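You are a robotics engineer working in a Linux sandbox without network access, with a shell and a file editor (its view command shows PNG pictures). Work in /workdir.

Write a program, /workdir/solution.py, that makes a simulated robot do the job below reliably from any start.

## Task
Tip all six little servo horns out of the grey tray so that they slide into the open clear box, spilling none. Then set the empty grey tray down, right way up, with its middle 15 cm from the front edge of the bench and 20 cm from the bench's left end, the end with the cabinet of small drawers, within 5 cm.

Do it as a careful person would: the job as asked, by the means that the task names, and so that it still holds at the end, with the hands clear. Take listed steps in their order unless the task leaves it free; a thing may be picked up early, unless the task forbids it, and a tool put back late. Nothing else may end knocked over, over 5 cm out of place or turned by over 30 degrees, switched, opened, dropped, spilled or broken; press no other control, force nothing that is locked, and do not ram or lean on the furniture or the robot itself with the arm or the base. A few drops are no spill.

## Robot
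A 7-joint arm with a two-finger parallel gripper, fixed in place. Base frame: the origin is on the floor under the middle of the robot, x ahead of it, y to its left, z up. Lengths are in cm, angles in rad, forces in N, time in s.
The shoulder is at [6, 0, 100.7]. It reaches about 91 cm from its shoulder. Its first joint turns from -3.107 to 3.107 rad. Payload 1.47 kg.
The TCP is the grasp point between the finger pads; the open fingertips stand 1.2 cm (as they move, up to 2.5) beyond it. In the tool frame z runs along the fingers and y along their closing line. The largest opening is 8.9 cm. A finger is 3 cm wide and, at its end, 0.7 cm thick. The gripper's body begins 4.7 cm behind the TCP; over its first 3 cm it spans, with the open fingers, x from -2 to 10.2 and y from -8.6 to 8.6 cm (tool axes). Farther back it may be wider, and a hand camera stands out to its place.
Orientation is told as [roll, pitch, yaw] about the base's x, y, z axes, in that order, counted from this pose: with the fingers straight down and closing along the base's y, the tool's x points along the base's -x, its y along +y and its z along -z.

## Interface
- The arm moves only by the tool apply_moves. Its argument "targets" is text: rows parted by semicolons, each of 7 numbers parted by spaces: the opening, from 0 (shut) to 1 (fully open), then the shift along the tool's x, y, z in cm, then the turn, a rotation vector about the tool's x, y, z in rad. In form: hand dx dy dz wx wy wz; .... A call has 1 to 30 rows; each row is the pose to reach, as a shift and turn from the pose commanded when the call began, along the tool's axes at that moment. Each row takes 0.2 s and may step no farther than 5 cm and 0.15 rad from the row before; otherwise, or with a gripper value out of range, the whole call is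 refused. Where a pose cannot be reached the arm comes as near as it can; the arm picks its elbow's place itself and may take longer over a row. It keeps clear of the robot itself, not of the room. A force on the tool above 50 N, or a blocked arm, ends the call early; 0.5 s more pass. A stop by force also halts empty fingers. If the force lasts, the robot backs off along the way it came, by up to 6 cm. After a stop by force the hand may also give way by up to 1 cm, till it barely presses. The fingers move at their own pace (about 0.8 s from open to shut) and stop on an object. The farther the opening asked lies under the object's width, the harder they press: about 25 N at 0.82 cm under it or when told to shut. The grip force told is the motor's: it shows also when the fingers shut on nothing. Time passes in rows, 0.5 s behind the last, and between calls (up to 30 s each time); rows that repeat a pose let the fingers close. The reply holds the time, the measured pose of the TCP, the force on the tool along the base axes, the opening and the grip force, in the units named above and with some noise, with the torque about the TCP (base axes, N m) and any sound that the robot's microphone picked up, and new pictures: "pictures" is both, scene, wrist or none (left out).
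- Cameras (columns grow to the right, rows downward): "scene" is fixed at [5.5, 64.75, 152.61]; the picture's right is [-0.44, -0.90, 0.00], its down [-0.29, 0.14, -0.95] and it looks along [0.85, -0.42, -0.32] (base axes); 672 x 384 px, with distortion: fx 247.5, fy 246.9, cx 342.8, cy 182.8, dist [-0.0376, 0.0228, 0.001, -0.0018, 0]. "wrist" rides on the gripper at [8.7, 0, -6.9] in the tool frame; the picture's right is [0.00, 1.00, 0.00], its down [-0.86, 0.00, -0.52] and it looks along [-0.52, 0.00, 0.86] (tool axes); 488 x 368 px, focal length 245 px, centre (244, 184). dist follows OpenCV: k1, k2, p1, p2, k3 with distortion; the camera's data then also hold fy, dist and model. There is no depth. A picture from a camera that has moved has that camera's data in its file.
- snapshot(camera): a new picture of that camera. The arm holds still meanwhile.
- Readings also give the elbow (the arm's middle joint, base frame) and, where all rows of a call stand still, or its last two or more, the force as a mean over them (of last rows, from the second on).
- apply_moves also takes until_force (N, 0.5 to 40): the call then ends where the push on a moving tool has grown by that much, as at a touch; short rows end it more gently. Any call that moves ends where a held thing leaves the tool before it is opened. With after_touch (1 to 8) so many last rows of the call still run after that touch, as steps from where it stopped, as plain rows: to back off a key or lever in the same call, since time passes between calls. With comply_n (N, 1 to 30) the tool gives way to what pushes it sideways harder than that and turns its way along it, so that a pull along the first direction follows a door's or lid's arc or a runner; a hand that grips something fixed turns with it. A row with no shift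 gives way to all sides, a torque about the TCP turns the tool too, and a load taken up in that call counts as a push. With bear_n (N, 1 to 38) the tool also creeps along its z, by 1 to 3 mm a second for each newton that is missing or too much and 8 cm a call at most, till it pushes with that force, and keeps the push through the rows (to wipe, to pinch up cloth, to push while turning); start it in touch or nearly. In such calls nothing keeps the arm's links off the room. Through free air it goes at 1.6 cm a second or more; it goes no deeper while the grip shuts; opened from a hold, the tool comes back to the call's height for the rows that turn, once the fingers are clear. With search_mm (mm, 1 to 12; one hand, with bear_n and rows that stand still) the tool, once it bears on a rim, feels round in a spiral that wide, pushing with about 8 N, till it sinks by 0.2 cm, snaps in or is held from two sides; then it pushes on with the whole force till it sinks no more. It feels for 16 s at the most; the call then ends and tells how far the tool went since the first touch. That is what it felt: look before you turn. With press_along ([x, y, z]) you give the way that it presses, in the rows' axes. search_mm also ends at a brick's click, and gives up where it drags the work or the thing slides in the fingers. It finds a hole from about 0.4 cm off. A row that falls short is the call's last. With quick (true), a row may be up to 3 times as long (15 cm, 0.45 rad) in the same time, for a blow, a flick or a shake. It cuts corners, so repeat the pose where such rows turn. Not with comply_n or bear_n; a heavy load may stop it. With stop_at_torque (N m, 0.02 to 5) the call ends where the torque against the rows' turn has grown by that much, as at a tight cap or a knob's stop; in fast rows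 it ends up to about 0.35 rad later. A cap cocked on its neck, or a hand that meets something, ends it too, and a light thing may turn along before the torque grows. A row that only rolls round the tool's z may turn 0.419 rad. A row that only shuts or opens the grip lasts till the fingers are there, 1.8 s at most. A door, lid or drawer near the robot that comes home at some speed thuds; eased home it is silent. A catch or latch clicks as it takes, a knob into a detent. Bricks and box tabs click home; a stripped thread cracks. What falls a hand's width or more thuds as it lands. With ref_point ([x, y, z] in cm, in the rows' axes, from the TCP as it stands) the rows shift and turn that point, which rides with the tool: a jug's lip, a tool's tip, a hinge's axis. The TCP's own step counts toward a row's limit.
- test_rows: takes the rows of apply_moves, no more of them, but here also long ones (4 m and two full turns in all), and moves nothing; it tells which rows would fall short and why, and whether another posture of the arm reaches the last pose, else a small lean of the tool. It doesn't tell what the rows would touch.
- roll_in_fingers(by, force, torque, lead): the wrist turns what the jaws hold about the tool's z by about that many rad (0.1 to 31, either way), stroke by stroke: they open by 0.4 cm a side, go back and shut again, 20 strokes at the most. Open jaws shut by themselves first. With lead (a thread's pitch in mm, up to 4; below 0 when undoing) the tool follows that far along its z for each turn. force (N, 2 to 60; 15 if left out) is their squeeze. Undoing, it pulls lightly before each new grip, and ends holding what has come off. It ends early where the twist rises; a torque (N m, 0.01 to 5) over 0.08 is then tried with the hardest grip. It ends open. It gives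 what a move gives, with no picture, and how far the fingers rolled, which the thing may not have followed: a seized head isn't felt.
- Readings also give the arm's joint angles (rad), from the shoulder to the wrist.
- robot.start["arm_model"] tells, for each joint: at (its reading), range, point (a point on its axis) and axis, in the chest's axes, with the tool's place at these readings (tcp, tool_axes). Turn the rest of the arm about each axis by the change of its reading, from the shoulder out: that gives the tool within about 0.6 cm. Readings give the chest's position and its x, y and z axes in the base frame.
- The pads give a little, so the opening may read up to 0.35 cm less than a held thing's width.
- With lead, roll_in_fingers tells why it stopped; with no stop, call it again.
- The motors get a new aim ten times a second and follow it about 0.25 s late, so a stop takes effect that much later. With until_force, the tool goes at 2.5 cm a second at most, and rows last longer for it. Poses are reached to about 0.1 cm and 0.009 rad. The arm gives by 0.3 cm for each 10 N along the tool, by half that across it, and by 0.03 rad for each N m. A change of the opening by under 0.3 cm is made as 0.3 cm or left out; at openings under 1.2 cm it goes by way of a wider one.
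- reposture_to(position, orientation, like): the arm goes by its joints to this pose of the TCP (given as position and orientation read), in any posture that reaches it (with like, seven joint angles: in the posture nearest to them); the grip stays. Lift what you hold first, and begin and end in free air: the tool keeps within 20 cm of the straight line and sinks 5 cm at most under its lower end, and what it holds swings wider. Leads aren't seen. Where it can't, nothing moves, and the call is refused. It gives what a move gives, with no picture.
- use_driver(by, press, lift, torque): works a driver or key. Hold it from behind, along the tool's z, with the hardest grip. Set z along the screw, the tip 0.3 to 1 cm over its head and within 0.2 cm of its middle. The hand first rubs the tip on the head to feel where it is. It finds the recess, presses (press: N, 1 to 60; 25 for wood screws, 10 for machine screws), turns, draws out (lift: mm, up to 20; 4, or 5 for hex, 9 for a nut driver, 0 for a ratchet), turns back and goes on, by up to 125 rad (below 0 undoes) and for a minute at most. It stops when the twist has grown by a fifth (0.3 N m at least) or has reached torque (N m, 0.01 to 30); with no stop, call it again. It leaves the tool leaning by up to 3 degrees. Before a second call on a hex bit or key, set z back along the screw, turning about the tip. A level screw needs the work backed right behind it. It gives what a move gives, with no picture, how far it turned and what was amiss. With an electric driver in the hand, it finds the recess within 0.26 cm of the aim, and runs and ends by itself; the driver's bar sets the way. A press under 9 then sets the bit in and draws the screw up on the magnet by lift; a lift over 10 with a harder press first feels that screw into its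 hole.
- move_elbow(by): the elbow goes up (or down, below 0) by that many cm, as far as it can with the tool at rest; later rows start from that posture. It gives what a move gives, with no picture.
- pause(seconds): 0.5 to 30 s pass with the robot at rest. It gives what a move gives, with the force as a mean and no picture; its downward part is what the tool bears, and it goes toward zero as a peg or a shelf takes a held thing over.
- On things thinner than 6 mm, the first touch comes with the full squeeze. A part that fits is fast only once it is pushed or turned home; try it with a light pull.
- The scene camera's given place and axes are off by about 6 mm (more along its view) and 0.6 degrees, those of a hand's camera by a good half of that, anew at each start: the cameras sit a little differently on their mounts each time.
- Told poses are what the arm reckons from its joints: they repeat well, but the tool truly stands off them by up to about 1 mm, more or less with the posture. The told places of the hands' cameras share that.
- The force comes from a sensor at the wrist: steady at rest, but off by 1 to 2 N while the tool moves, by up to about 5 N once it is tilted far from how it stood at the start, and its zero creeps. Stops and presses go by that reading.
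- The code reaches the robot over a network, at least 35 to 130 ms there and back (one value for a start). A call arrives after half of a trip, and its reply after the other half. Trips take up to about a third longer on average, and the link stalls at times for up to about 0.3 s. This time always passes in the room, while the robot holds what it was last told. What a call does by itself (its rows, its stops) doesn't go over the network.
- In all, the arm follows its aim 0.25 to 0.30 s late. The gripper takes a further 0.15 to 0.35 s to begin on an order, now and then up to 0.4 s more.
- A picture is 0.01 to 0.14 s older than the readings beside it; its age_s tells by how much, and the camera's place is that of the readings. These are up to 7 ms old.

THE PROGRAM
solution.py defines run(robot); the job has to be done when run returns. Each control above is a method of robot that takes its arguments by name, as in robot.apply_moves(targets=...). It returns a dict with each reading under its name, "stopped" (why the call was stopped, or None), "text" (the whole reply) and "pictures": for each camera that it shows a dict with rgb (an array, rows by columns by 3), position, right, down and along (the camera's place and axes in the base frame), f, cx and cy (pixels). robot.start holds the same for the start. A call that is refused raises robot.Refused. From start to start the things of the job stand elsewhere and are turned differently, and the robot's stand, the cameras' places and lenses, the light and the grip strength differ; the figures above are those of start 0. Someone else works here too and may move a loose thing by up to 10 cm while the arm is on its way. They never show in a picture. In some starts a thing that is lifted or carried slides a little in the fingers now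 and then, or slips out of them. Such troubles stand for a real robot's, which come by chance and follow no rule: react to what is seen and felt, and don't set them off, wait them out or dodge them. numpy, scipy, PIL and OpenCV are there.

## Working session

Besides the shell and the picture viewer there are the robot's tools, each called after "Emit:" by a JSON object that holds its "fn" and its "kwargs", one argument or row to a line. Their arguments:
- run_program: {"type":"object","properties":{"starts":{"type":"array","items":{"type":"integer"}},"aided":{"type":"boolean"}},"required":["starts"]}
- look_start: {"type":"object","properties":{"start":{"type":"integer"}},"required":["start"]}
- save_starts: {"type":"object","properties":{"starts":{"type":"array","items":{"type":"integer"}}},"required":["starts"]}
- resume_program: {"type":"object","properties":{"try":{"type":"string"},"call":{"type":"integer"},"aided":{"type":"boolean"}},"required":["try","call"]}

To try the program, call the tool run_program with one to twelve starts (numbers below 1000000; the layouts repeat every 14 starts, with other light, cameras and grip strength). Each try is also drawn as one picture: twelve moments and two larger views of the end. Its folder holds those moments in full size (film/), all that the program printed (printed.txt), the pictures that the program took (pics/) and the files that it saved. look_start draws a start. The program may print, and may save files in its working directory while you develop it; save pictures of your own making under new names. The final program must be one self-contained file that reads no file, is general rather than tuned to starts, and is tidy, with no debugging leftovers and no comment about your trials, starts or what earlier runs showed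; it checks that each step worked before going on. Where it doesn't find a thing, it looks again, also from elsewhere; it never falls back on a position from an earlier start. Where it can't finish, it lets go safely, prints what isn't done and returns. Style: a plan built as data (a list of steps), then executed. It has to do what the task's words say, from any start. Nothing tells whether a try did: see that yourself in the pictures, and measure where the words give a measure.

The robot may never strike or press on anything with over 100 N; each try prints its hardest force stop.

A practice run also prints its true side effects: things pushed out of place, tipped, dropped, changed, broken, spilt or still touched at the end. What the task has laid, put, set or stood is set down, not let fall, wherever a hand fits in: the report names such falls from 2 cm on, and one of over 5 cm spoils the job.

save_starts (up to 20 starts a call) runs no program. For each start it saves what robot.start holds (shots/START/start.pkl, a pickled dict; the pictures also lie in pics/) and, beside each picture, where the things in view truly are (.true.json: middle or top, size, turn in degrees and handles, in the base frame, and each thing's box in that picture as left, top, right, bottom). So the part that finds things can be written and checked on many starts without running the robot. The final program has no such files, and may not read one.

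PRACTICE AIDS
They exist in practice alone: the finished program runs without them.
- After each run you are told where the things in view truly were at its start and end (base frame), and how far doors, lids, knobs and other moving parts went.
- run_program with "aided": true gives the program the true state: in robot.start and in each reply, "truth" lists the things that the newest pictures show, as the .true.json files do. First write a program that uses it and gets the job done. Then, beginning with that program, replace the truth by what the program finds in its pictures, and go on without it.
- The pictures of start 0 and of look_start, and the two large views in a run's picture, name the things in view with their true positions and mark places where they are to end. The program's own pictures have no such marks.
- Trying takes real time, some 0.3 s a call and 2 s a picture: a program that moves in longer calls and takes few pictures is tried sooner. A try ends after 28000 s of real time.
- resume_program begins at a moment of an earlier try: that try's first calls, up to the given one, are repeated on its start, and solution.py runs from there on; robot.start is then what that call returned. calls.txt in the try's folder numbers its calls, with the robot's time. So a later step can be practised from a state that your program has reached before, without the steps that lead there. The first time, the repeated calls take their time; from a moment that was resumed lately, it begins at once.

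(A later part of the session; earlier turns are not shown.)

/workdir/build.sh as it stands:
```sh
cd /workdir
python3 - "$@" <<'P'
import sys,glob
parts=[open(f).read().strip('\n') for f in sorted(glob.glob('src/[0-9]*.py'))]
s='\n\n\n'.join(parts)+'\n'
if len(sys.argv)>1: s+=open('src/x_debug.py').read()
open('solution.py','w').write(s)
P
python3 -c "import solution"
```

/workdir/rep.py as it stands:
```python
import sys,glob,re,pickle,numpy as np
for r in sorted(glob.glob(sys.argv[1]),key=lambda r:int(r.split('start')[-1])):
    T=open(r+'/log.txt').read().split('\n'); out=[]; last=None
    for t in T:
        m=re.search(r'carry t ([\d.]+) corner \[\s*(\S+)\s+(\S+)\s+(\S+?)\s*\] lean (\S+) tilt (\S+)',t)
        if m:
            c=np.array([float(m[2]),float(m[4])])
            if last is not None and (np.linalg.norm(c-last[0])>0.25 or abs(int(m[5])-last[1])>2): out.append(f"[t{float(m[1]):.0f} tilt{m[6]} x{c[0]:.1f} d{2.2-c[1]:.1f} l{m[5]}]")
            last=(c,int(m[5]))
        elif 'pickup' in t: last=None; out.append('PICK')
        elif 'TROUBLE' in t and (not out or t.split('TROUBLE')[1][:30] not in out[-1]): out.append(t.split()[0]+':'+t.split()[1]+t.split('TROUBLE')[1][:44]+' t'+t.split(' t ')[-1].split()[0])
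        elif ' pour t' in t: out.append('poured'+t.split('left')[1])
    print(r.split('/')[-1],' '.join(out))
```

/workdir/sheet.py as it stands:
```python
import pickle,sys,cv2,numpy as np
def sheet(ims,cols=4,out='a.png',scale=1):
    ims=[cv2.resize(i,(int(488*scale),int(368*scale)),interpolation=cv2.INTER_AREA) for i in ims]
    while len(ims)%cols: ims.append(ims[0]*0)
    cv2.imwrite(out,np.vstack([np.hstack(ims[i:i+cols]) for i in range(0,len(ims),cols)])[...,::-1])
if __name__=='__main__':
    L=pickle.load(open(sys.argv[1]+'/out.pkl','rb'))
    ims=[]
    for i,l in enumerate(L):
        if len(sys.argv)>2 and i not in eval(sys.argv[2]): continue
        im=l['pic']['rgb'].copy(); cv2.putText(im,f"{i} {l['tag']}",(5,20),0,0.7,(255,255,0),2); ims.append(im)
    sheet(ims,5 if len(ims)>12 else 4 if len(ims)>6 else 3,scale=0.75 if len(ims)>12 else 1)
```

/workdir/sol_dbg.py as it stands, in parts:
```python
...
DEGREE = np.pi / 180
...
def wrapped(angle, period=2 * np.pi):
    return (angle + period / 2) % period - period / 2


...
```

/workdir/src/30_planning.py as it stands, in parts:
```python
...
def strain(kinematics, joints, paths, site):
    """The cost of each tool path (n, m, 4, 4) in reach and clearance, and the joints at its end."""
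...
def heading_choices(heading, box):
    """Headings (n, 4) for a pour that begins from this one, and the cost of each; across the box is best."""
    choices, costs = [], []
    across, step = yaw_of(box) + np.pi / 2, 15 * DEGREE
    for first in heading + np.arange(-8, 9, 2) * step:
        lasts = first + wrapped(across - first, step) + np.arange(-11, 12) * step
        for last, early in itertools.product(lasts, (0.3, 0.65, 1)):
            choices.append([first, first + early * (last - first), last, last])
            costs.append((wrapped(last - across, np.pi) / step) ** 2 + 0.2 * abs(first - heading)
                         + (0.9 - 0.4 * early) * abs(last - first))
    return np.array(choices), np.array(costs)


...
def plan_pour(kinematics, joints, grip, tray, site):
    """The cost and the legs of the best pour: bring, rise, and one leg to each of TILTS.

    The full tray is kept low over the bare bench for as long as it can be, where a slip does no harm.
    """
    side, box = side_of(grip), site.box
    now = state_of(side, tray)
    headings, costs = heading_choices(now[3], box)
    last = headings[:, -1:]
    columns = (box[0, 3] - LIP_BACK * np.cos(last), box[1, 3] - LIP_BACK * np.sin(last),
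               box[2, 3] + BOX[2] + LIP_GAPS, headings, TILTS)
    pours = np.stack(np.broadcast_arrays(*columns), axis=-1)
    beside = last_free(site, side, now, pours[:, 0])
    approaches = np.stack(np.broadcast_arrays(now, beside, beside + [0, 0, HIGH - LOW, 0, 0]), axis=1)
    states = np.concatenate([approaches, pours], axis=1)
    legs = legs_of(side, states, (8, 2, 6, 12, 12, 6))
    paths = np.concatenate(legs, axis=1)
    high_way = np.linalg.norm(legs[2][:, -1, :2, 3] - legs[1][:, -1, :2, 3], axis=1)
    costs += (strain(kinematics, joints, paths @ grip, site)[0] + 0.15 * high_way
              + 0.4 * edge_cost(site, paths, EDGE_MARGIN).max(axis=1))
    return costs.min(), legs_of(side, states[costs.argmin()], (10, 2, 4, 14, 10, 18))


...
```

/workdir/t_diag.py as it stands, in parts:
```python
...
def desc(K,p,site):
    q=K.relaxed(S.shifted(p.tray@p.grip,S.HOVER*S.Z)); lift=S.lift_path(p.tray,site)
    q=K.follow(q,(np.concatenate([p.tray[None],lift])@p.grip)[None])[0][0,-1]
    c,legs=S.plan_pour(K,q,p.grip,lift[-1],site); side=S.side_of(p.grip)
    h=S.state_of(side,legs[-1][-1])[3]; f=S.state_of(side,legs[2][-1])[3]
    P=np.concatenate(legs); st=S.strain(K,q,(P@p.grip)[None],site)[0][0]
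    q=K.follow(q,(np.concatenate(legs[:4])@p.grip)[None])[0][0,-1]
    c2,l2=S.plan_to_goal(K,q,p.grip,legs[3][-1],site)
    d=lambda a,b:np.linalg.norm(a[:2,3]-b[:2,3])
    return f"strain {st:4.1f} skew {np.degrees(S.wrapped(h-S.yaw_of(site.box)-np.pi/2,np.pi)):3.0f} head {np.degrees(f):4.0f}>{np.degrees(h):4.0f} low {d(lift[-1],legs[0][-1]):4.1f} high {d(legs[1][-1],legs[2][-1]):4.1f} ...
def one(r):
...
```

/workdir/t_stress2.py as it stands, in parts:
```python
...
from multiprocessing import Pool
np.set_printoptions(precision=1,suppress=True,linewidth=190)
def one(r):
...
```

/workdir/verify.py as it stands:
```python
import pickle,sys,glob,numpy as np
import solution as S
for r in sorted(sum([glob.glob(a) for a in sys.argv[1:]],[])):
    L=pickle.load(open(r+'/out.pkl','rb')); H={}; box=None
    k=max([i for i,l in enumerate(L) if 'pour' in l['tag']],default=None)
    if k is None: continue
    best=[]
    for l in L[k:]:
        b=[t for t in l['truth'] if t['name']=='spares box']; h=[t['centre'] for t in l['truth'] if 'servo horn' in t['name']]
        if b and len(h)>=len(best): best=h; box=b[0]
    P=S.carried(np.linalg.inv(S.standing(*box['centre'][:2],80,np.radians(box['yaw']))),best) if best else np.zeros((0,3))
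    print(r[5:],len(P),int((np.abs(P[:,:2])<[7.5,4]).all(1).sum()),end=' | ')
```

```bash
cd /workdir; python3 - <<'P'
def rep(a,b):
    global s
    assert s.count(a)==1,a
    s=s.replace(a,b)
s=open('t_diag.py').read()
rep('''return f"strain''','''ln=lambda P:np.linalg.norm(np.diff(P[:,:3,3],axis=0),axis=1).sum()
    return f"len {ln(np.concatenate([legs[1][-1:],legs[2],legs[3]])):4.1f} {ln(np.concatenate([legs[1][-1:],*legs[2:]])):4.1f} strain''')
open('t_diag.py','w').write(s)
P
OMP_NUM_THREADS=1 python3 t_diag.py | cut -c1-90; cp -r src src_v3; python3 - <<'P'
def rep(a,b):
    global s
    assert s.count(a)==1,a
    s=s.replace(a,b)
p='src/30_planning.py'; s=open(p).read()
rep('''            costs.append((wrapped(last - across, np.pi) / step) ** 2 + 0.2 * abs(first - heading)
                         + (0.9 - 0.4 * early) * abs(last - first))
''','''            costs.append((wrapped(last - across, np.pi) / (20 * DEGREE)) ** 2 + 0.2 * abs(first - heading)
                         + 0.5 * (1 - early) * abs(last - first))
''')
rep('''    high_way = np.linalg.norm(legs[2][:, -1, :2, 3] - legs[1][:, -1, :2, 3], axis=1)
''','''    aloft = np.concatenate([legs[1][:, -1:], *legs[2:]], axis=1)[..., :3, 3]
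''')
rep('''    costs += (strain(kinematics, joints, paths @ grip, site)[0] + 0.15 * high_way
''','''    costs += (strain(kinematics, joints, paths @ grip, site)[0]
              + 0.2 * np.linalg.norm(np.diff(aloft, axis=1), axis=-1).sum(axis=1)
''')
open(p,'w').write(s)
P
bash build.sh dbg; echo; OMP_NUM_THREADS=1 python3 t_diag.py
```

```text
 0 3.6s  6.6 len 24.8 37.0 strain  0.4 skew   0 head  -33> 118 low  8.4 high  9.1 edge  6.
 1 1.1s  3.6 len 11.2 21.5 strain  0.0 skew   0 head  -90> -82 low  3.1 high  5.7 edge  6.
 2 2.2s  3.2 len 16.3 27.2 strain  0.0 skew   0 head  -88>-151 low  1.1 high  8.1 edge 11.
 3 3.2s  4.8 len 25.1 38.2 strain  0.0 skew  -0 head  -54> 109 low  4.1 high  8.4 edge  8.
 4 2.4s  5.9 len 18.3 31.5 strain  0.0 skew  15 head  -98> 178 low  1.8 high 11.8 edge 13.
 5 1.1s  8.1 len 14.4 25.4 strain  3.7 skew -15 head  -39>-105 low  4.1 high  5.9 edge  8.
 6 3.5s  3.1 len 18.0 28.3 strain  0.0 skew   0 head -115>-150 low  3.8 high 10.5 edge 10.
 7 3.2s  6.3 len 17.7 30.0 strain  0.0 skew  15 head -121> 161 low  2.4 high 11.4 edge  7.
 8 2.2s  7.3 len 16.0 26.3 strain  0.0 skew  15 head -125>-165 low  6.7 high  7.9 edge  2.
 9 2.1s  4.6 len 19.9 30.3 strain  0.0 skew  15 head  -84>-156 low  5.3 high  7.9 edge 13.
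10 1.8s  7.8 len 16.8 29.8 strain  2.4 skew  15 head  -78>-170 low  1.6 high 10.2 edge 15.
11 2.0s  8.2 len 31.5 41.8 strain  0.5 skew   0 head  -51>  81 low 12.3 high 10.9 edge  1.
12 2.7s  4.2 len 17.6 31.2 strain  0.0 skew   0 head  -69>-173 low  0.8 high 10.7 edge  9.
13 2.4s  4.9 len 25.5 38.4 strain  0.0 skew   0 head  -50> 105 low 10.9 high  9.5 edge  8.

 0 3.6s 11.0 len 32.6 44.3 strain  0.0 skew   0 head   57> 118 low  1.9 high 26.8 edge  9.6 place 1.1 lean 35
 1 1.2s  7.0 len 11.2 21.5 strain  0.0 skew   0 head  -90> -82 low  3.1 high  5.7 edge  6.6 place 2.9 lean 45
 2 2.2s  7.0 len 16.3 27.2 strain  0.0 skew   0 head  -88>-151 low  1.1 high  8.1 edge 11.7 place 2.1 lean 45
 3 3.2s  7.8 len 10.9 21.3 strain  0.2 skew -30 head  -84>-101 low  3.7 high  5.3 edge 11.9 place 1.6 lean 45
 4 2.5s  9.3 len 18.3 31.5 strain  0.0 skew  15 head  -98> 178 low  1.8 high 11.8 edge 13.3 place 1.8 lean 45
 5 1.1s 11.3 len 14.4 25.4 strain  3.7 skew -15 head  -39>-105 low  4.1 high  5.9 edge  8.6 place 1.6 lean 45
 6 3.4s  6.8 len 16.9 27.4 strain  0.0 skew   0 head -115>-150 low  3.8 high 10.5 edge 10.4 place 1.8 lean 45
 7 3.0s  9.6 len 17.7 30.0 strain  0.0 skew  15 head -121> 161 low  2.4 high 11.4 edge  7.5 place 2.1 lean 45
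 8 2.1s 10.5 len 14.5 25.2 strain  0.0 skew  15 head -125>-165 low  6.7 high  7.9 edge  2.7 place 2.1 lean 45
 9 2.0s  8.1 len 17.0 27.7 strain  0.0 skew  15 head -114>-156 low  4.4 high 10.3 edge 13.0 place 1.5 lean 35
10 1.7s 11.1 len 16.8 29.8 strain  2.4 skew  15 head  -78>-170 low  1.6 high 10.2 edge 15.6 place 4.0 lean 35
11 2.1s 12.1 len 12.0 22.5 strain  0.5 skew -45 head -111>-144 low  9.3 high  5.7 edge 10.0 place 1.3 lean 35
12 2.7s  8.1 len 16.8 28.9 strain  0.0 skew   0 head  -99>-173 low  0.7 high 10.6 edge 10.6 place 1.7 lean 35
13 2.3s  9.5 len 18.3 35.6 strain  0.0 skew   0 head  -50> 105 low 10.9 high  9.5 edge  9.5 place 1.6 lean 45
```

```bash
cd /workdir; sed -i 's/              + 0.2 \* np.linalg.norm(np.diff(aloft/              + 0.3 * np.linalg.norm(np.diff(aloft/' src/30_planning.py; bash build.sh dbg; OMP_NUM_THREADS=1 python3 t_diag.py
```

```text
 0 3.7s 15.0 len 12.1 22.4 strain  0.0 skew -45 head  -93>-107 low  3.1 high  6.5 edge 13.7 place 2.5 lean 55
 1 1.2s  9.1 len 11.2 21.5 strain  0.0 skew   0 head  -90> -82 low  3.1 high  5.7 edge  6.6 place 2.9 lean 45
 2 2.3s  9.6 len 14.2 26.4 strain  0.0 skew   0 head  -88>-151 low  1.1 high  8.1 edge 11.7 place 1.8 lean 45
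 3 3.3s 10.0 len 10.9 21.3 strain  0.2 skew -30 head  -84>-101 low  3.7 high  5.3 edge 11.9 place 1.6 lean 45
 4 2.6s 12.5 len 18.3 31.5 strain  0.0 skew  15 head  -98> 178 low  1.8 high 11.8 edge 13.3 place 1.8 lean 45
 5 1.2s 13.7 len 12.1 24.5 strain  3.8 skew -15 head  -39>-105 low  4.1 high  5.9 edge  8.6 place 1.6 lean 45
 6 3.6s  9.5 len 16.9 27.4 strain  0.0 skew   0 head -115>-150 low  3.8 high 10.5 edge 10.4 place 1.8 lean 45
 7 3.2s 12.6 len 17.7 30.0 strain  0.0 skew  15 head -121> 161 low  2.4 high 11.4 edge  7.5 place 2.1 lean 45
 8 2.2s 13.0 len 14.5 25.2 strain  0.0 skew  15 head -125>-165 low  6.7 high  7.9 edge  2.7 place 2.1 lean 45
 9 2.2s 10.9 len 14.1 26.8 strain  0.0 skew  15 head  -84>-156 low  5.3 high  7.9 edge 13.0 place 1.3 lean 35
10 1.9s 14.1 len 16.8 29.8 strain  2.4 skew  15 head  -78>-170 low  1.6 high 10.2 edge 15.6 place 4.0 lean 35
11 2.2s 14.4 len 12.0 22.5 strain  0.5 skew -45 head -111>-144 low  9.3 high  5.7 edge 10.0 place 1.3 lean 35
12 2.9s 10.9 len 16.1 27.6 strain  0.0 skew  15 head  -99>-158 low  0.7 high 10.2 edge 10.6 place 1.6 lean 35
13 2.5s 12.0 len 11.6 22.0 strain  0.0 skew -30 head  -80>-105 low  8.8 high  5.6 edge 16.4 place 2.5 lean 55
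```

```bash
cd /workdir; sed -i 's/^np.set_printoptions/S._say=lambda *a:None\nnp.set_printoptions/' t_stress2.py; time OMP_NUM_THREADS=1 timeout 575 python3 t_stress2.py 20 | tr '\n' ';'
```

```text
008_start14 [0, 0, 0];008_start15 [0, 0, 0];008_start16 [0, 0, 0];008_start17 [0, 0, 0];008_start18 [2, 0, 0];   moved box tray [63.4 -9.1] -68 box [ 73.2 -36.2] 49 edge 51 free True | more leans: pour False free True;   moved box tray [63.4 -9.1] -68 box [ 75.3 -33.2] 49 edge 51 free True | more leans: pour False free True;008_start19 [0, 0, 0];008_start20 [0, 0, 0];008_start21 [0, 0, 0];008_start22 [0, 0, 0];007_start9 [0, 0, 0];007_start10 [0, 0, 0];007_start11 [0, 0, 0];008_start12 [0, 0, 0];008_start13 [0, 0, 0];
real	7m0.376s
user	12m15.940s
sys	0m40.928s
```

Emit:
{"fn": "run_program", "kwargs": {
  "starts": [41,40,56,57,58,59,60,61,62,63,64,67],
  "aided": true
}}

```text
start 41: the program ran to its end; ended at 258 s after 184 calls; force stops 0; side effects: none; picture: runs/016_start41/film.png
truly, at the start (base frame, cm): horn tray middle [66.8, 1.2, 81.1], turned -50.0 degrees; spares box middle [67.3, -23.6, 83.0], turned 14.0 degrees; double servo horn middle [65.1, -0.2, 80.6], turned -5.0 degrees; cross servo horn middle [68.1, -3.7, 80.6], turned 20.0 degrees; cross servo horn middle [71.5, -0.9, 80.6], turned 95.0 degrees; workbench front strip top [62.5, -55.0, 80.0], turned -90.0 degrees
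truly, at the end (base frame, cm): horn tray middle [65.2, 14.7, 81.1], turned -55.0 degrees; spares box middle [67.3, -23.6, 83.0], turned 14.0 degrees; double servo horn middle [62.8, -25.7, 80.6], turned 174.0 degrees; cross servo horn middle [67.5, -24.2, 80.7], turned -35.0 degrees; cross servo horn middle [68.8, -25.6, 80.6], turned -23.0 degrees; parts scale tare button middle [80.4, 17.0, 81.9], slid to -0.0 (shut 0.0, open 0.2); battery pack middle [80.8, 0.8, 80.7], turned -104.0 degrees; battery pack middle [84.4, 9.0, 80.7], turned -81.0 degrees; battery pack middle [83.5, -5.0, 82.9], turned -80.0 degrees; parts scale middle [89.0, 22.5, 80.9], turned -90.0 degrees; charge button middle [93.4, 3.9, 82.8], slid to -0.0 (shut 0.0, open 0.2); store button middle [93.4, 0.7, 82.8], slid to -0.0 (shut 0.0, open 0.2); battery charger middle [97.0, 1.0, 82.5], turned -90.0 degrees
truly, parts that move: parts scale tare button slides from 0 (shut) to 2 (open) mm: -0 at the start, -0 to -0 on the way, -0 at the end; store button slides from 0 (shut) to 2 (open) mm: -0 at the start, -0 to -0 on the way, -0 at the end; charge button slides from 0 (shut) to 2 (open) mm: -0 at the start, -0 to -0 on the way, -0 at the end; centre button slides from 0 (shut) to 2 (open) mm: -0 at the start, -0 to -0 on the way, -0 at the end; tester power switch turns from 0 (shut) to 24 (open) degrees: -0 at the start, -0 to -0 on the way, -0 at the end; sweep button slides from 0 (shut) to 2 (open) mm: -0 at the start, -0 to -0 on the way, -0 at the end; pulse knob turns from 0 (shut) to 270 (open) degrees: 67.5 at the start, 67.5 to 67.5 on the way, 67.5 at the end
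Could not pick up the tray: the tray has slid in the fingers.
Could not pick up the tray: the tray has slid in the fingers.
Could not pick up the tray: the tray has slid in the fingers.
Could not set the tray down in its place: stopped in row 7: the held thing left the tool; the commanded pose is now the measured one.
Could not pick up the tray: the tray has slid in the fingers.
Could not put the tray aside: the tray is not seen in the fingers.
Done: the tray stands empty in its place; horns show in the box and none beside it.

start 40: the program ran to its end; ended at 100 s after 65 calls; force stops 0; side effects: none; picture: runs/016_start40/film.png
truly, at the start (base frame, cm): horn tray middle [54.5, 16.2, 81.1], turned -99.0 degrees; spares box middle [61.8, -3.5, 83.0], turned 97.0 degrees; double servo horn middle [52.3, 16.5, 80.6], turned -54.0 degrees; cross servo horn middle [51.6, 12.0, 80.6], turned -29.0 degrees; double servo horn middle [56.7, 15.9, 80.6], turned 21.0 degrees; cross servo horn middle [56.0, 11.3, 80.6], turned 46.0 degrees; workbench front strip top [62.5, -50.0, 80.0], turned -90.0 degrees
truly, at the end (base frame, cm): horn tray middle [65.7, 20.2, 81.1], turned -105.0 degrees; spares box middle [61.8, -3.5, 83.0], turned 97.0 degrees; single servo horn middle [64.2, -5.3, 80.6], turned -159.0 degrees; double servo horn middle [58.8, -3.4, 80.6], turned -77.0 degrees; cross servo horn middle [59.9, -3.9, 80.7], turned 61.0 degrees; single servo horn middle [61.9, -2.2, 80.6], turned -88.0 degrees; double servo horn middle [59.5, -2.7, 80.6], turned -57.0 degrees; cross servo horn middle [59.9, -5.7, 80.6], turned -128.0 degrees; workbench front strip top [62.5, -50.0, 80.0], turned -90.0 degrees; battery pack middle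 [84.4, 13.9, 80.7], turned -81.0 degrees; battery pack middle [80.8, 5.8, 80.7], turned -104.0 degrees; parts scale middle [89.0, 27.5, 80.9], turned -90.0 degrees; battery pack middle [83.5, 0.0, 82.9], turned -80.0 degrees; battery charger middle [97.0, 6.0, 82.5], turned -90.0 degrees
truly, parts that move: parts scale tare button slides from 0 (shut) to 2 (open) mm: -0 at the start, -0 to -0 on the way, -0 at the end
Done: the tray stands empty in its place; horns show in the box and none beside it.

start 56: the program ran to its end; ended at 97 s after 65 calls; force stops 0; side effects: none; picture: runs/016_start56/film.png
truly, at the start (base frame, cm): horn tray middle [58.9, -7.1, 81.1], turned -93.0 degrees; spares box middle [59.1, -26.9, 83.0], turned -152.0 degrees; double servo horn middle [56.7, -7.0, 80.6], turned -48.0 degrees; cross servo horn middle [56.4, -11.6, 80.6], turned -23.0 degrees; double servo horn middle [61.1, -7.2, 80.6], turned 27.0 degrees; cross servo horn middle [60.8, -11.8, 80.6], turned 52.0 degrees; workbench front strip top [57.5, -55.0, 80.0], turned -90.0 degrees
truly, at the end (base frame, cm): horn tray middle [60.3, 14.5, 81.1], turned -72.0 degrees; spares box middle [59.1, -26.9, 83.0], turned -152.0 degrees; double servo horn middle [60.2, -28.2, 80.6], turned -87.0 degrees; cross servo horn middle [58.9, -26.4, 80.7], turned -122.0 degrees; double servo horn middle [57.3, -25.4, 80.6], turned -123.0 degrees; cross servo horn middle [56.9, -28.6, 80.6], turned -6.0 degrees; workbench front strip top [57.5, -55.0, 80.0], turned -90.0 degrees; parts scale tare button middle [75.4, 17.0, 81.9], slid to -0.0 (shut 0.0, open 0.2); battery pack middle [75.8, 0.8, 80.7], turned -104.0 degrees; battery pack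 middle [79.4, 9.0, 80.7], turned -81.0 degrees; battery pack middle [78.5, -5.0, 82.9], turned -80.0 degrees; parts scale middle [84.0, 22.5, 80.9], turned -90.0 degrees; charge button middle [88.4, 3.9, 82.8], slid to -0.0 (shut 0.0, open 0.2); store button middle [88.4, 0.7, 82.8], slid to -0.0 (shut 0.0, open 0.2); battery charger middle [92.0, 1.0, 82.5], turned -90.0 degrees
truly, parts that move: parts scale tare button slides from 0 (shut) to 2 (open) mm: -0 at the start, -0 to -0 on the way, -0 at the end; store button slides from 0 (shut) to 2 (open) mm: -0 at the start, -0 to -0 on the way, -0 at the end; charge button slides from 0 (shut) to 2 (open) mm: -0 at the start, -0 to -0 on the way, -0 at the end; centre button slides from 0 (shut) to 2 (open) mm: -0 at the start, -0 to -0 on the way, -0 at the end; sweep button slides from 0 (shut) to 2 (open) mm: -0 at the start, -0 to -0 on the way, -0 at the end; tester power switch turns from 0 (shut) to 24 (open) degrees: -0 at the start, -0 to -0 on the way, -0 at the end; pulse knob turns from 0 (shut) to 270 (open) degrees: 67.5 at the start, 67.5 to 67.5 on the way, 67.5 at the end
Done: the tray stands empty in its place; horns show in the box and none beside it.

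start 57: the program ran to its end; ended at 87 s after 65 calls; force stops 0; side effects: none; picture: runs/016_start57/film.png
truly, at the start (base frame, cm): horn tray middle [65.0, -2.0, 81.1], turned 0.0 degrees; spares box middle [57.3, -14.6, 83.0], turned -173.0 degrees; double servo horn middle [65.0, -4.2, 80.6], turned 45.0 degrees; cross servo horn middle [69.6, -4.2, 80.6], turned 70.0 degrees; double servo horn middle [65.0, 0.2, 80.6], turned 120.0 degrees; cross servo horn middle [69.6, 0.2, 80.6], turned 145.0 degrees; workbench front strip top [62.5, -60.0, 80.0], turned -90.0 degrees
truly, at the end (base frame, cm): horn tray middle [64.8, 8.7, 81.1], turned -58.0 degrees; spares box middle [57.3, -14.6, 83.0], turned -173.0 degrees; double servo horn middle [57.2, -16.4, 80.6], turned 25.0 degrees; cross servo horn middle [58.7, -12.9, 80.6], turned -84.0 degrees; single servo horn middle [58.6, -14.8, 80.5], turned -37.0 degrees; double servo horn middle [58.0, -16.6, 80.7], turned -120.0 degrees; cross servo horn middle [56.4, -15.1, 80.8], turned -104.0 degrees; workbench front strip top [62.5, -60.0, 80.0], turned -90.0 degrees; parts scale tare button middle [80.4, 12.0, 81.9], slid to -0.0 (shut 0.0, open 0.2); battery pack middle [80.8, -4.2, 80.7], turned -104.0 degrees; battery pack middle [84.4, 3.9, 80.7], turned -81.0 degrees; battery pack middle [83.5, -10.0, 82.9], turned -80.0 degrees; parts scale middle [89.0, 17.5, 80.9], turned -90.0 degrees; battery charger middle [97.0, -4.0, 82.5], turned -90.0 degrees
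truly, parts that move: parts scale tare button slides from 0 (shut) to 2 (open) mm: -0 at the start, -0 to -0 on the way, -0 at the end; store button slides from 0 (shut) to 2 (open) mm: -0 at the start, -0 to -0 on the way, -0 at the end; charge button slides from 0 (shut) to 2 (open) mm: -0 at the start, -0 to -0 on the way, -0 at the end; pulse knob turns from 0 (shut) to 270 (open) degrees: 67.5 at the start, 67.5 to 67.5 on the way, 67.5 at the end
Done: the tray stands empty in its place; horns show in the box and none beside it.

start 58: the program ran to its end; ended at 161 s after 115 calls; force stops 0; side effects: none; picture: runs/016_start58/film.png
truly, at the start (base frame, cm): horn tray middle [67.1, 2.2, 81.1], turned 2.0 degrees; spares box middle [70.6, -15.3, 83.0], turned 119.0 degrees; workbench front strip top [67.5, -55.0, 80.0], turned -90.0 degrees
truly, at the end (base frame, cm): horn tray middle [70.7, 15.0, 81.3], turned -60.0 degrees; spares box middle [70.6, -15.3, 83.0], turned 119.0 degrees; double servo horn middle [78.3, 28.1, 80.2], turned -106.0 degrees; cross servo horn middle [78.4, -2.5, 80.2], turned -20.0 degrees; workbench front strip top [67.5, -55.0, 80.0], turned -90.0 degrees; battery pack middle [85.8, 0.8, 80.7], turned -104.0 degrees; battery pack middle [89.4, 9.0, 80.7], turned -81.0 degrees; battery pack middle [88.5, -5.0, 82.9], turned -80.0 degrees; parts scale middle [94.0, 22.5, 80.9], turned -90.0 degrees; battery charger middle [102.0, 1.0, 82.5], turned -90.0 degrees
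truly, parts that move: parts scale tare button slides from 0 (shut) to 2 (open) mm: -0 at the start, -0 to -0 on the way, -0 at the end; pulse knob turns from 0 (shut) to 270 (open) degrees: 67.5 at the start, 67.5 to 67.5 on the way, 67.5 at the end; store button slides from 0 (shut) to 2 (open) mm: -0 at the start, -0 to -0 on the way, -0 at the end; charge button slides from 0 (shut) to 2 (open) mm: -0 at the start, -0 to -0 on the way, -0 at the end; tester power switch turns from 0 (shut) to 24 (open) degrees: -0 at the start, -0 to -0 on the way, -0 at the end; centre button slides from 0 (shut) to 2 (open) mm: -0 at the start, -0 to -0 on the way, -0 at the end; sweep button slides from 0 (shut) to 2 (open) mm: -0 at the start, -0 to -0 on the way, -0 at the end
Could not tip the horns into the box: the tray is not seen in the fingers.
Could not put the tray aside: stopped in row 1: the held thing left the tool; the commanded pose is now the measured one.
Could not pick up the tray: the tray has slid in the fingers.
Not done: a horn lies spilt beside the box.

start 59: the program ran to its end; ended at 92 s after 65 calls; force stops 0; side effects: none; picture: runs/016_start59/film.png
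truly, at the start (base frame, cm): horn tray middle [56.9, -2.0, 81.1], turned -54.0 degrees; spares box middle [62.0, -19.9, 83.0], turned -161.0 degrees; double servo horn middle [55.1, -3.3, 80.6], turned -9.0 degrees; cross servo horn middle [57.8, -7.0, 80.6], turned 16.0 degrees; double servo horn middle [58.7, -0.7, 80.6], turned 66.0 degrees; cross servo horn middle [61.4, -4.4, 80.6], turned 91.0 degrees; workbench front strip top [57.5, -55.0, 80.0], turned -90.0 degrees
truly, at the end (base frame, cm): horn tray middle [60.8, 13.9, 81.1], turned -64.0 degrees; spares box middle [62.0, -19.9, 83.0], turned -161.0 degrees; parts scale tare button middle [75.4, 17.0, 81.9], slid to -0.0 (shut 0.0, open 0.2); battery pack middle [75.8, 0.8, 80.7], turned -104.0 degrees; battery pack middle [79.4, 9.0, 80.7], turned -81.0 degrees; battery pack middle [78.5, -5.0, 82.9], turned -80.0 degrees; parts scale middle [84.0, 22.5, 80.9], turned -90.0 degrees; charge button middle [88.4, 3.9, 82.8], slid to -0.0 (shut 0.0, open 0.2); store button middle [88.4, 0.7, 82.8], slid to -0.0 (shut 0.0, open 0.2); battery charger middle [92.0, 1.0, 82.5], turned -90.0 degrees; servo holder middle [78.5, -19.0, 80.8], turned -90.0 degrees
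truly, parts that move: parts scale tare button slides from 0 (shut) to 2 (open) mm: -0 at the start, -0 to -0 on the way, -0 at the end; store button slides from 0 (shut) to 2 (open) mm: -0 at the start, -0 to -0 on the way, -0 at the end; charge button slides from 0 (shut) to 2 (open) mm: -0 at the start, -0 to -0 on the way, -0 at the end; tester power switch turns from 0 (shut) to 24 (open) degrees: -0 at the start, -0 to -0 on the way, -0 at the end; pulse knob turns from 0 (shut) to 270 (open) degrees: 67.5 at the start, 67.5 to 67.5 on the way, 67.5 at the end
Done: the tray stands empty in its place; horns show in the box and none beside it.

start 60: the program ran to its end; ended at 146 s after 103 calls; force stops 0; side effects: none; picture: runs/016_start60/film.png
truly, at the start (base frame, cm): horn tray middle [63.4, -9.1, 81.1], turned -68.0 degrees; spares box middle [67.9, -29.1, 83.0], turned 73.0 degrees; cross servo horn middle [63.1, -14.2, 80.6], turned 2.0 degrees; workbench front strip top [62.5, -60.0, 80.0], turned -90.0 degrees
truly, at the end (base frame, cm): horn tray middle [65.9, 9.7, 81.1], turned -72.0 degrees; spares box middle [67.9, -29.1, 83.0], turned 73.0 degrees; workbench front strip top [62.5, -60.0, 80.0], turned -90.0 degrees; battery pack middle [80.8, -4.2, 80.7], turned -104.0 degrees; battery pack middle [84.4, 4.0, 80.7], turned -81.0 degrees; battery pack middle [83.5, -10.0, 82.9], turned -80.0 degrees; parts scale middle [89.0, 17.5, 80.9], turned -90.0 degrees; battery charger middle [97.0, -4.0, 82.5], turned -90.0 degrees
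truly, parts that move: parts scale tare button slides from 0 (shut) to 2 (open) mm: -0 at the start, -0 to -0 on the way, -0 at the end; tester power switch turns from 0 (shut) to 24 (open) degrees: -0 at the start, -0 to -0 on the way, -0 at the end; pulse knob turns from 0 (shut) to 270 (open) degrees: 67.5 at the start, 67.5 to 67.5 on the way, 67.5 at the end; centre button slides from 0 (shut) to 2 (open) mm: -0 at the start, -0 to -0 on the way, -0 at the end; sweep button slides from 0 (shut) to 2 (open) mm: -0 at the start, -0 to -0 on the way, -0 at the end; store button slides from 0 (shut) to 2 (open) mm: -0 at the start, -0 to -0 on the way, -0 at the end; charge button slides from 0 (shut) to 2 (open) mm: -0 at the start, -0 to -0 on the way, -0 at the end
Could not set the tray down in its place: stopped in row 7: the held thing left the tool; the commanded pose is now the measured one.
Could not pick up the tray: the tray is no longer where it was.
Done: the tray stands empty in its place; horns show in the box and none beside it.

start 61: the program ran to its end; ended at 93 s after 65 calls; force stops 0; side effects: none; picture: runs/016_start61/film.png
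truly, at the start (base frame, cm): horn tray middle [65.0, -11.7, 81.1], turned 21.0 degrees; spares box middle [65.0, -25.0, 83.0], turned 0.0 degrees; workbench front strip top [62.5, -60.0, 80.0], turned -90.0 degrees
truly, at the end (base frame, cm): horn tray middle [65.2, 9.2, 81.1], turned -28.0 degrees; spares box middle [65.0, -25.0, 83.0], turned 0.0 degrees; workbench front strip top [62.5, -60.0, 80.0], turned -90.0 degrees; battery pack middle [80.8, -4.2, 80.7], turned -104.0 degrees; battery pack middle [84.4, 3.9, 80.7], turned -81.0 degrees; battery pack middle [83.5, -10.0, 82.9], turned -80.0 degrees; parts scale middle [89.0, 17.5, 80.9], turned -90.0 degrees; battery charger middle [97.0, -4.0, 82.5], turned -90.0 degrees
truly, parts that move: parts scale tare button slides from 0 (shut) to 2 (open) mm: -0 at the start, -0 to -0 on the way, -0 at the end; pulse knob turns from 0 (shut) to 270 (open) degrees: 67.5 at the start, 67.5 to 67.5 on the way, 67.5 at the end; store button slides from 0 (shut) to 2 (open) mm: -0 at the start, -0 to -0 on the way, -0 at the end; charge button slides from 0 (shut) to 2 (open) mm: -0 at the start, -0 to -0 on the way, -0 at the end; centre button slides from 0 (shut) to 2 (open) mm: -0 at the start, -0 to -0 on the way, -0 at the end; tester power switch turns from 0 (shut) to 24 (open) degrees: -0 at the start, -0 to -0 on the way, -0 at the end
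Done: the tray stands empty in its place; horns show in the box and none beside it.

start 62: the program ran to its end; ended at 101 s after 65 calls; force stops 0; side effects: none; picture: runs/016_start62/film.png
truly, at the start (base frame, cm): horn tray middle [56.5, -0.8, 81.1], turned -115.0 degrees; spares box middle [56.2, -22.8, 83.0], turned 120.0 degrees; double servo horn middle [54.5, 0.1, 80.6], turned -70.0 degrees; cross servo horn middle [52.6, -4.0, 80.6], turned -45.0 degrees; cross servo horn middle [56.5, -5.9, 80.6], turned 30.0 degrees; workbench front strip top [57.5, -55.0, 80.0], turned -90.0 degrees
truly, at the end (base frame, cm): horn tray middle [60.4, 14.7, 81.1], turned -87.0 degrees; spares box middle [56.2, -22.8, 83.0], turned 120.0 degrees; cross servo horn middle [58.8, -23.9, 80.6], turned -162.0 degrees; workbench front strip top [57.5, -55.0, 80.0], turned -90.0 degrees; battery pack middle [75.8, 0.8, 80.7], turned -104.0 degrees; battery pack middle [79.4, 8.9, 80.7], turned -81.0 degrees; battery pack middle [78.5, -5.0, 82.9], turned -80.0 degrees; parts scale middle [84.0, 22.5, 80.9], turned -90.0 degrees; battery charger middle [92.0, 1.0, 82.5], turned -90.0 degrees
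truly, parts that move: parts scale tare button slides from 0 (shut) to 2 (open) mm: -0 at the start, -0 to -0 on the way, -0 at the end; tester power switch turns from 0 (shut) to 24 (open) degrees: -0 at the start, -0 to -0 on the way, -0 at the end; centre button slides from 0 (shut) to 2 (open) mm: -0 at the start, -0 to -0 on the way, -0 at the end; sweep button slides from 0 (shut) to 2 (open) mm: -0 at the start, -0 to -0 on the way, -0 at the end; pulse knob turns from 0 (shut) to 270 (open) degrees: 67.5 at the start, 67.5 to 67.5 on the way, 67.5 at the end; store button slides from 0 (shut) to 2 (open) mm: -0 at the start, -0 to -0 on the way, -0 at the end; charge button slides from 0 (shut) to 2 (open) mm: -0 at the start, -0 to -0 on the way, -0 at the end
Done: the tray stands empty in its place; horns show in the box and none beside it.

start 63: the program ran to its end; ended at 102 s after 65 calls; force stops 0; side effects: none; picture: runs/016_start63/film.png
truly, at the start (base frame, cm): horn tray middle [62.5, -1.9, 81.1], turned -61.0 degrees; spares box middle [53.9, -22.5, 83.0], turned -124.0 degrees; double servo horn middle [60.6, -3.0, 80.6], turned -16.0 degrees; cross servo horn middle [62.8, -7.0, 80.6], turned 9.0 degrees; double servo horn middle [64.4, -0.8, 80.6], turned 59.0 degrees; cross servo horn middle [66.7, -4.8, 80.6], turned 84.0 degrees; workbench front strip top [57.5, -55.0, 80.0], turned -90.0 degrees
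truly, at the end (base frame, cm): horn tray middle [59.8, 15.1, 81.1], turned -114.0 degrees; spares box middle [53.9, -22.5, 83.0], turned -124.0 degrees; double servo horn middle [53.1, -22.9, 80.6], turned 65.0 degrees; cross servo horn middle [54.9, -22.5, 80.6], turned 149.0 degrees; workbench front strip top [57.5, -55.0, 80.0], turned -90.0 degrees; battery pack middle [75.8, 0.8, 80.7], turned -104.0 degrees; battery pack middle [79.4, 8.9, 80.7], turned -81.0 degrees; battery pack middle [78.5, -5.0, 82.9], turned -80.0 degrees; parts scale middle [84.0, 22.5, 80.9], turned -90.0 degrees; battery charger middle [92.0, 1.0, 82.5], turned -90.0 degrees
truly, parts that move: parts scale tare button slides from 0 (shut) to 2 (open) mm: -0 at the start, -0 to -0 on the way, -0 at the end; pulse knob turns from 0 (shut) to 270 (open) degrees: 67.5 at the start, 67.5 to 67.5 on the way, 67.5 at the end; tester power switch turns from 0 (shut) to 24 (open) degrees: -0 at the start, -0 to -0 on the way, -0 at the end; store button slides from 0 (shut) to 2 (open) mm: -0 at the start, -0 to -0 on the way, -0 at the end
Done: the tray stands empty in its place; horns show in the box and none beside it.

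start 64: the program ran to its end; ended at 202 s after 145 calls; force stops 0; side effects: none; picture: runs/016_start64/film.png
truly, at the start (base frame, cm): horn tray middle [71.4, -1.3, 81.1], turned -5.0 degrees; spares box middle [58.6, -21.9, 83.0], turned -90.0 degrees; double servo horn middle [71.2, -3.5, 80.6], turned 40.0 degrees; cross servo horn middle [75.8, -3.9, 80.6], turned 65.0 degrees; double servo horn middle [71.6, 0.9, 80.6], turned 115.0 degrees; cross servo horn middle [76.2, 0.5, 80.6], turned 140.0 degrees; workbench front strip top [67.5, -55.0, 80.0], turned -90.0 degrees
truly, at the end (base frame, cm): horn tray middle [70.6, 14.6, 81.1], turned -77.0 degrees; spares box middle [58.6, -21.9, 83.0], turned -90.0 degrees; cross servo horn middle [58.3, -22.2, 81.1], turned -109.0 degrees; workbench front strip top [67.5, -55.0, 80.0], turned -90.0 degrees; parts scale tare button middle [85.4, 17.0, 81.9], slid to -0.0 (shut 0.0, open 0.2); battery pack middle [85.8, 0.8, 80.7], turned -104.0 degrees; battery pack middle [89.4, 8.9, 80.7], turned -81.0 degrees; parts scale middle [94.0, 22.5, 80.9], turned -90.0 degrees; battery charger middle [102.0, 1.0, 82.5], turned -90.0 degrees
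truly, parts that move: parts scale tare button slides from 0 (shut) to 2 (open) mm: -0 at the start, -0 to -0 on the way, -0 at the end; charge button slides from 0 (shut) to 2 (open) mm: -0 at the start, -0 to -0 on the way, -0 at the end; pulse knob turns from 0 (shut) to 270 (open) degrees: 67.5 at the start, 67.5 to 67.5 on the way, 67.5 at the end; sweep button slides from 0 (shut) to 2 (open) mm: -0 at the start, -0 to -0 on the way, -0 at the end; centre button slides from 0 (shut) to 2 (open) mm: -0 at the start, -0 to -0 on the way, -0 at the end; tester power switch turns from 0 (shut) to 24 (open) degrees: -0 at the start, -0 to -0 on the way, -0 at the end
Could not tip the horns into the box: the box does not show where it was.
Could not pick up the tray: the tray has slid in the fingers.
Could not set the tray down in its place: stopped in row 15: the held thing left the tool; the commanded pose is now the measured one.
Done: the tray stands empty in its place; horns show in the box and none beside it.

start 67: the program ran to its end; ended at 95 s after 65 calls; force stops 0; side effects: none; picture: runs/016_start67/film.png
truly, at the start (base frame, cm): horn tray middle [67.6, -10.6, 81.1], turned -171.0 degrees; spares box middle [60.6, -34.4, 83.0], turned -9.0 degrees; cross servo horn middle [62.7, -9.2, 80.6], turned -101.0 degrees; workbench front strip top [62.5, -60.0, 80.0], turned -90.0 degrees
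truly, at the end (base frame, cm): horn tray middle [66.1, 9.5, 81.1], turned 98.0 degrees; spares box middle [60.6, -34.4, 83.0], turned -9.0 degrees; cross servo horn middle [58.8, -34.5, 80.6], turned -113.0 degrees; workbench front strip top [62.5, -60.0, 80.0], turned -90.0 degrees; battery pack middle [80.8, -4.2, 80.7], turned -104.0 degrees; battery pack middle [84.4, 3.9, 80.7], turned -81.0 degrees; battery pack middle [83.5, -10.0, 82.9], turned -80.0 degrees; parts scale middle [89.0, 17.5, 80.9], turned -90.0 degrees; battery charger middle [97.0, -4.0, 82.5], turned -90.0 degrees
truly, parts that move: parts scale tare button slides from 0 (shut) to 2 (open) mm: -0 at the start, -0 to -0 on the way, -0 at the end; tester power switch turns from 0 (shut) to 24 (open) degrees: -0 at the start, -0 to -0 on the way, -0 at the end; pulse knob turns from 0 (shut) to 270 (open) degrees: 67.5 at the start, 67.5 to 67.5 on the way, 67.5 at the end; sweep button slides from 0 (shut) to 2 (open) mm: -0 at the start, -0 to -0 on the way, -0 at the end; centre button slides from 0 (shut) to 2 (open) mm: -0 at the start, -0 to -0 on the way, -0 at the end; store button slides from 0 (shut) to 2 (open) mm: -0 at the start, -0 to -0 on the way, -0 at the end; charge button slides from 0 (shut) to 2 (open) mm: -0 at the start, -0 to -0 on the way, -0 at the end
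Done: the tray stands empty in its place; horns show in the box and none beside it.
```

```bash
cd /workdir; python3 verify.py 'runs/016_*'; echo; tail -n +8 runs/016_start58/log.txt | cut -c1-175 | head -24; python3 rep.py 'runs/016_*' | grep '\['| cut -c1-420; python3 sheet.py runs/016_start58 "range(11,20)"
```

```text
016_start40 6 6 | 016_start41 6 6 | 016_start56 6 6 | 016_start57 6 6 | 016_start58 5 3 | 016_start59 6 6 | 016_start60 6 6 | 016_start61 6 6 | 016_start62 6 6 | 016_start63 6 6 | 016_start64 6 6 | 016_start67 6 6 | 
   pickup (9.85, 2, array([0.5, 4.8, 0.5]), 45)
12 carry t 41.5 corner [0.52 4.82 0.55] lean 45 tilt 0 z 81.4 w 0.29 err [-0.05 -0.01 -0.07]
12 pick_up t 41.5 ok
13 carry t 45.6 corner [0.46 4.79 1.03] lean 43 tilt 2 z 82.3 w 0.29 err [-0.01 -0.03 -0.07]
14 carry TROUBLE the tray is not seen in the fingers t 47.1 tcp [68.41  6.05 92.31] q [ 0.88  0.39 -0.81  2.17 -0.13 -0.02  0.54]
14 pour TROUBLE the tray is not seen in the fingers t 47.1 tcp [68.41  6.05 92.31] q [ 0.88  0.39 -0.81  2.17 -0.13 -0.02  0.54]
14 carry TROUBLE stopped in row 1: the held thing left the tool; the commanded pose is now the measured one t 48.5 tcp [68.43  6.01 90.49] q [ 0.83  0.42 -0.75  2.18 -0.12 -0.
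14 set_down TROUBLE stopped in row 1: the held thing left the tool; the commanded pose is now the measured one t 48.5 tcp [68.43  6.01 90.49] q [ 0.83  0.42 -0.75  2.18 -0.12 
14 put_aside TROUBLE stopped in row 1: the held thing left the tool; the commanded pose is now the measured one t 48.5 tcp [68.43  6.01 90.49] q [ 0.83  0.42 -0.75  2.18 -0.12
14 make_safe t 51.9 ok
17 find_near t 59.2 [ 70.66 -15.45  79.84] 118.8
18 find_near t 61.1 [68.36  4.88 79.84] -1.0
18 find_things t 61.1 horns 263 box False spilt True
   pickup (9.77, -1, array([0. , 4.8, 0.5]), 45)
21 carry t 77.4 corner [-0.09  4.78  2.  ] lean 45 tilt 0 z 80.0 w 0.29 err [-0.01 -0.   -0.09]
21 carry TROUBLE the tray has slid in the fingers t 77.4 tcp [67.6   9.8  84.84] q [ 0.79  0.58 -0.76  2.17 -0.6  -0.32  0.94]
21 pick_up TROUBLE the tray has slid in the fingers t 77.4 tcp [67.6   9.8  84.84] q [ 0.79  0.58 -0.76  2.17 -0.6  -0.32  0.94]
22 carry t 78.6 corner [-0.03  4.76  1.85] lean 46 tilt 0 z 80.1 w 0.29 err [-0.07  0.08 -0.  ]
22 set_down t 84.0 ok
22 put_aside t 84.0 ok
22 make_safe t 84.0 ok
25 find_near t 90.3 [ 70.69 -15.44  79.84] 118.8
26 find_near t 93.0 [68.33  4.89 79.84] -0.7
26 find_things t 93.0 horns 258 box False spilt True
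016_start40 PICK [t70 tilt120 x0.1 d1.9 l34] [t75 tilt49 x-0.2 d1.8 l32] poured 0 [t81 tilt0 x-0.4 d1.1 l32]
016_start41 PICK 12:carry the tray has slid in the fingers t 42.8 tcp t42.8 PICK 20:carry the tray has slid in the fingers t 76.2 tcp t76.2 PICK 28:carry the tray has slid in the fingers t 109.8 tc t109.8 PICK [t164 tilt49 x-0.3 d1.4 l54] poured 0 46:carry stopped in row 7: the held thing left the t t170.8 PICK 53:carry the tray has slid in the fingers t 200.8 tc t200.8 54:carry the tray is not seen in the fingers t 
016_start58 PICK [t46 tilt2 x0.5 d1.2 l43] 14:carry the tray is not seen in the fingers t 47.1  t47.1 14:carry stopped in row 1: the held thing left the t t48.5 PICK 21:carry the tray has slid in the fingers t 77.4 tcp t77.4 PICK [t114 tilt0 x0.0 d1.3 l45] [t135 tilt48 x-0.8 d1.7 l41] poured 0 [t140 tilt18 x-1.2 d1.2 l40]
016_start60 PICK [t57 tilt65 x0.1 d1.5 l43] poured 0 22:carry stopped in row 7: the held thing left the t t74.5 PICK 28:pick_up the tray is no longer where it was t 94.7 t t94.7 PICK [t132 tilt1 x-0.0 d0.7 l46]
016_start61 PICK [t68 tilt51 x0.5 d1.7 l46] poured 0
016_start67 PICK [t68 tilt50 x-0.3 d1.4 l35] poured 0
```

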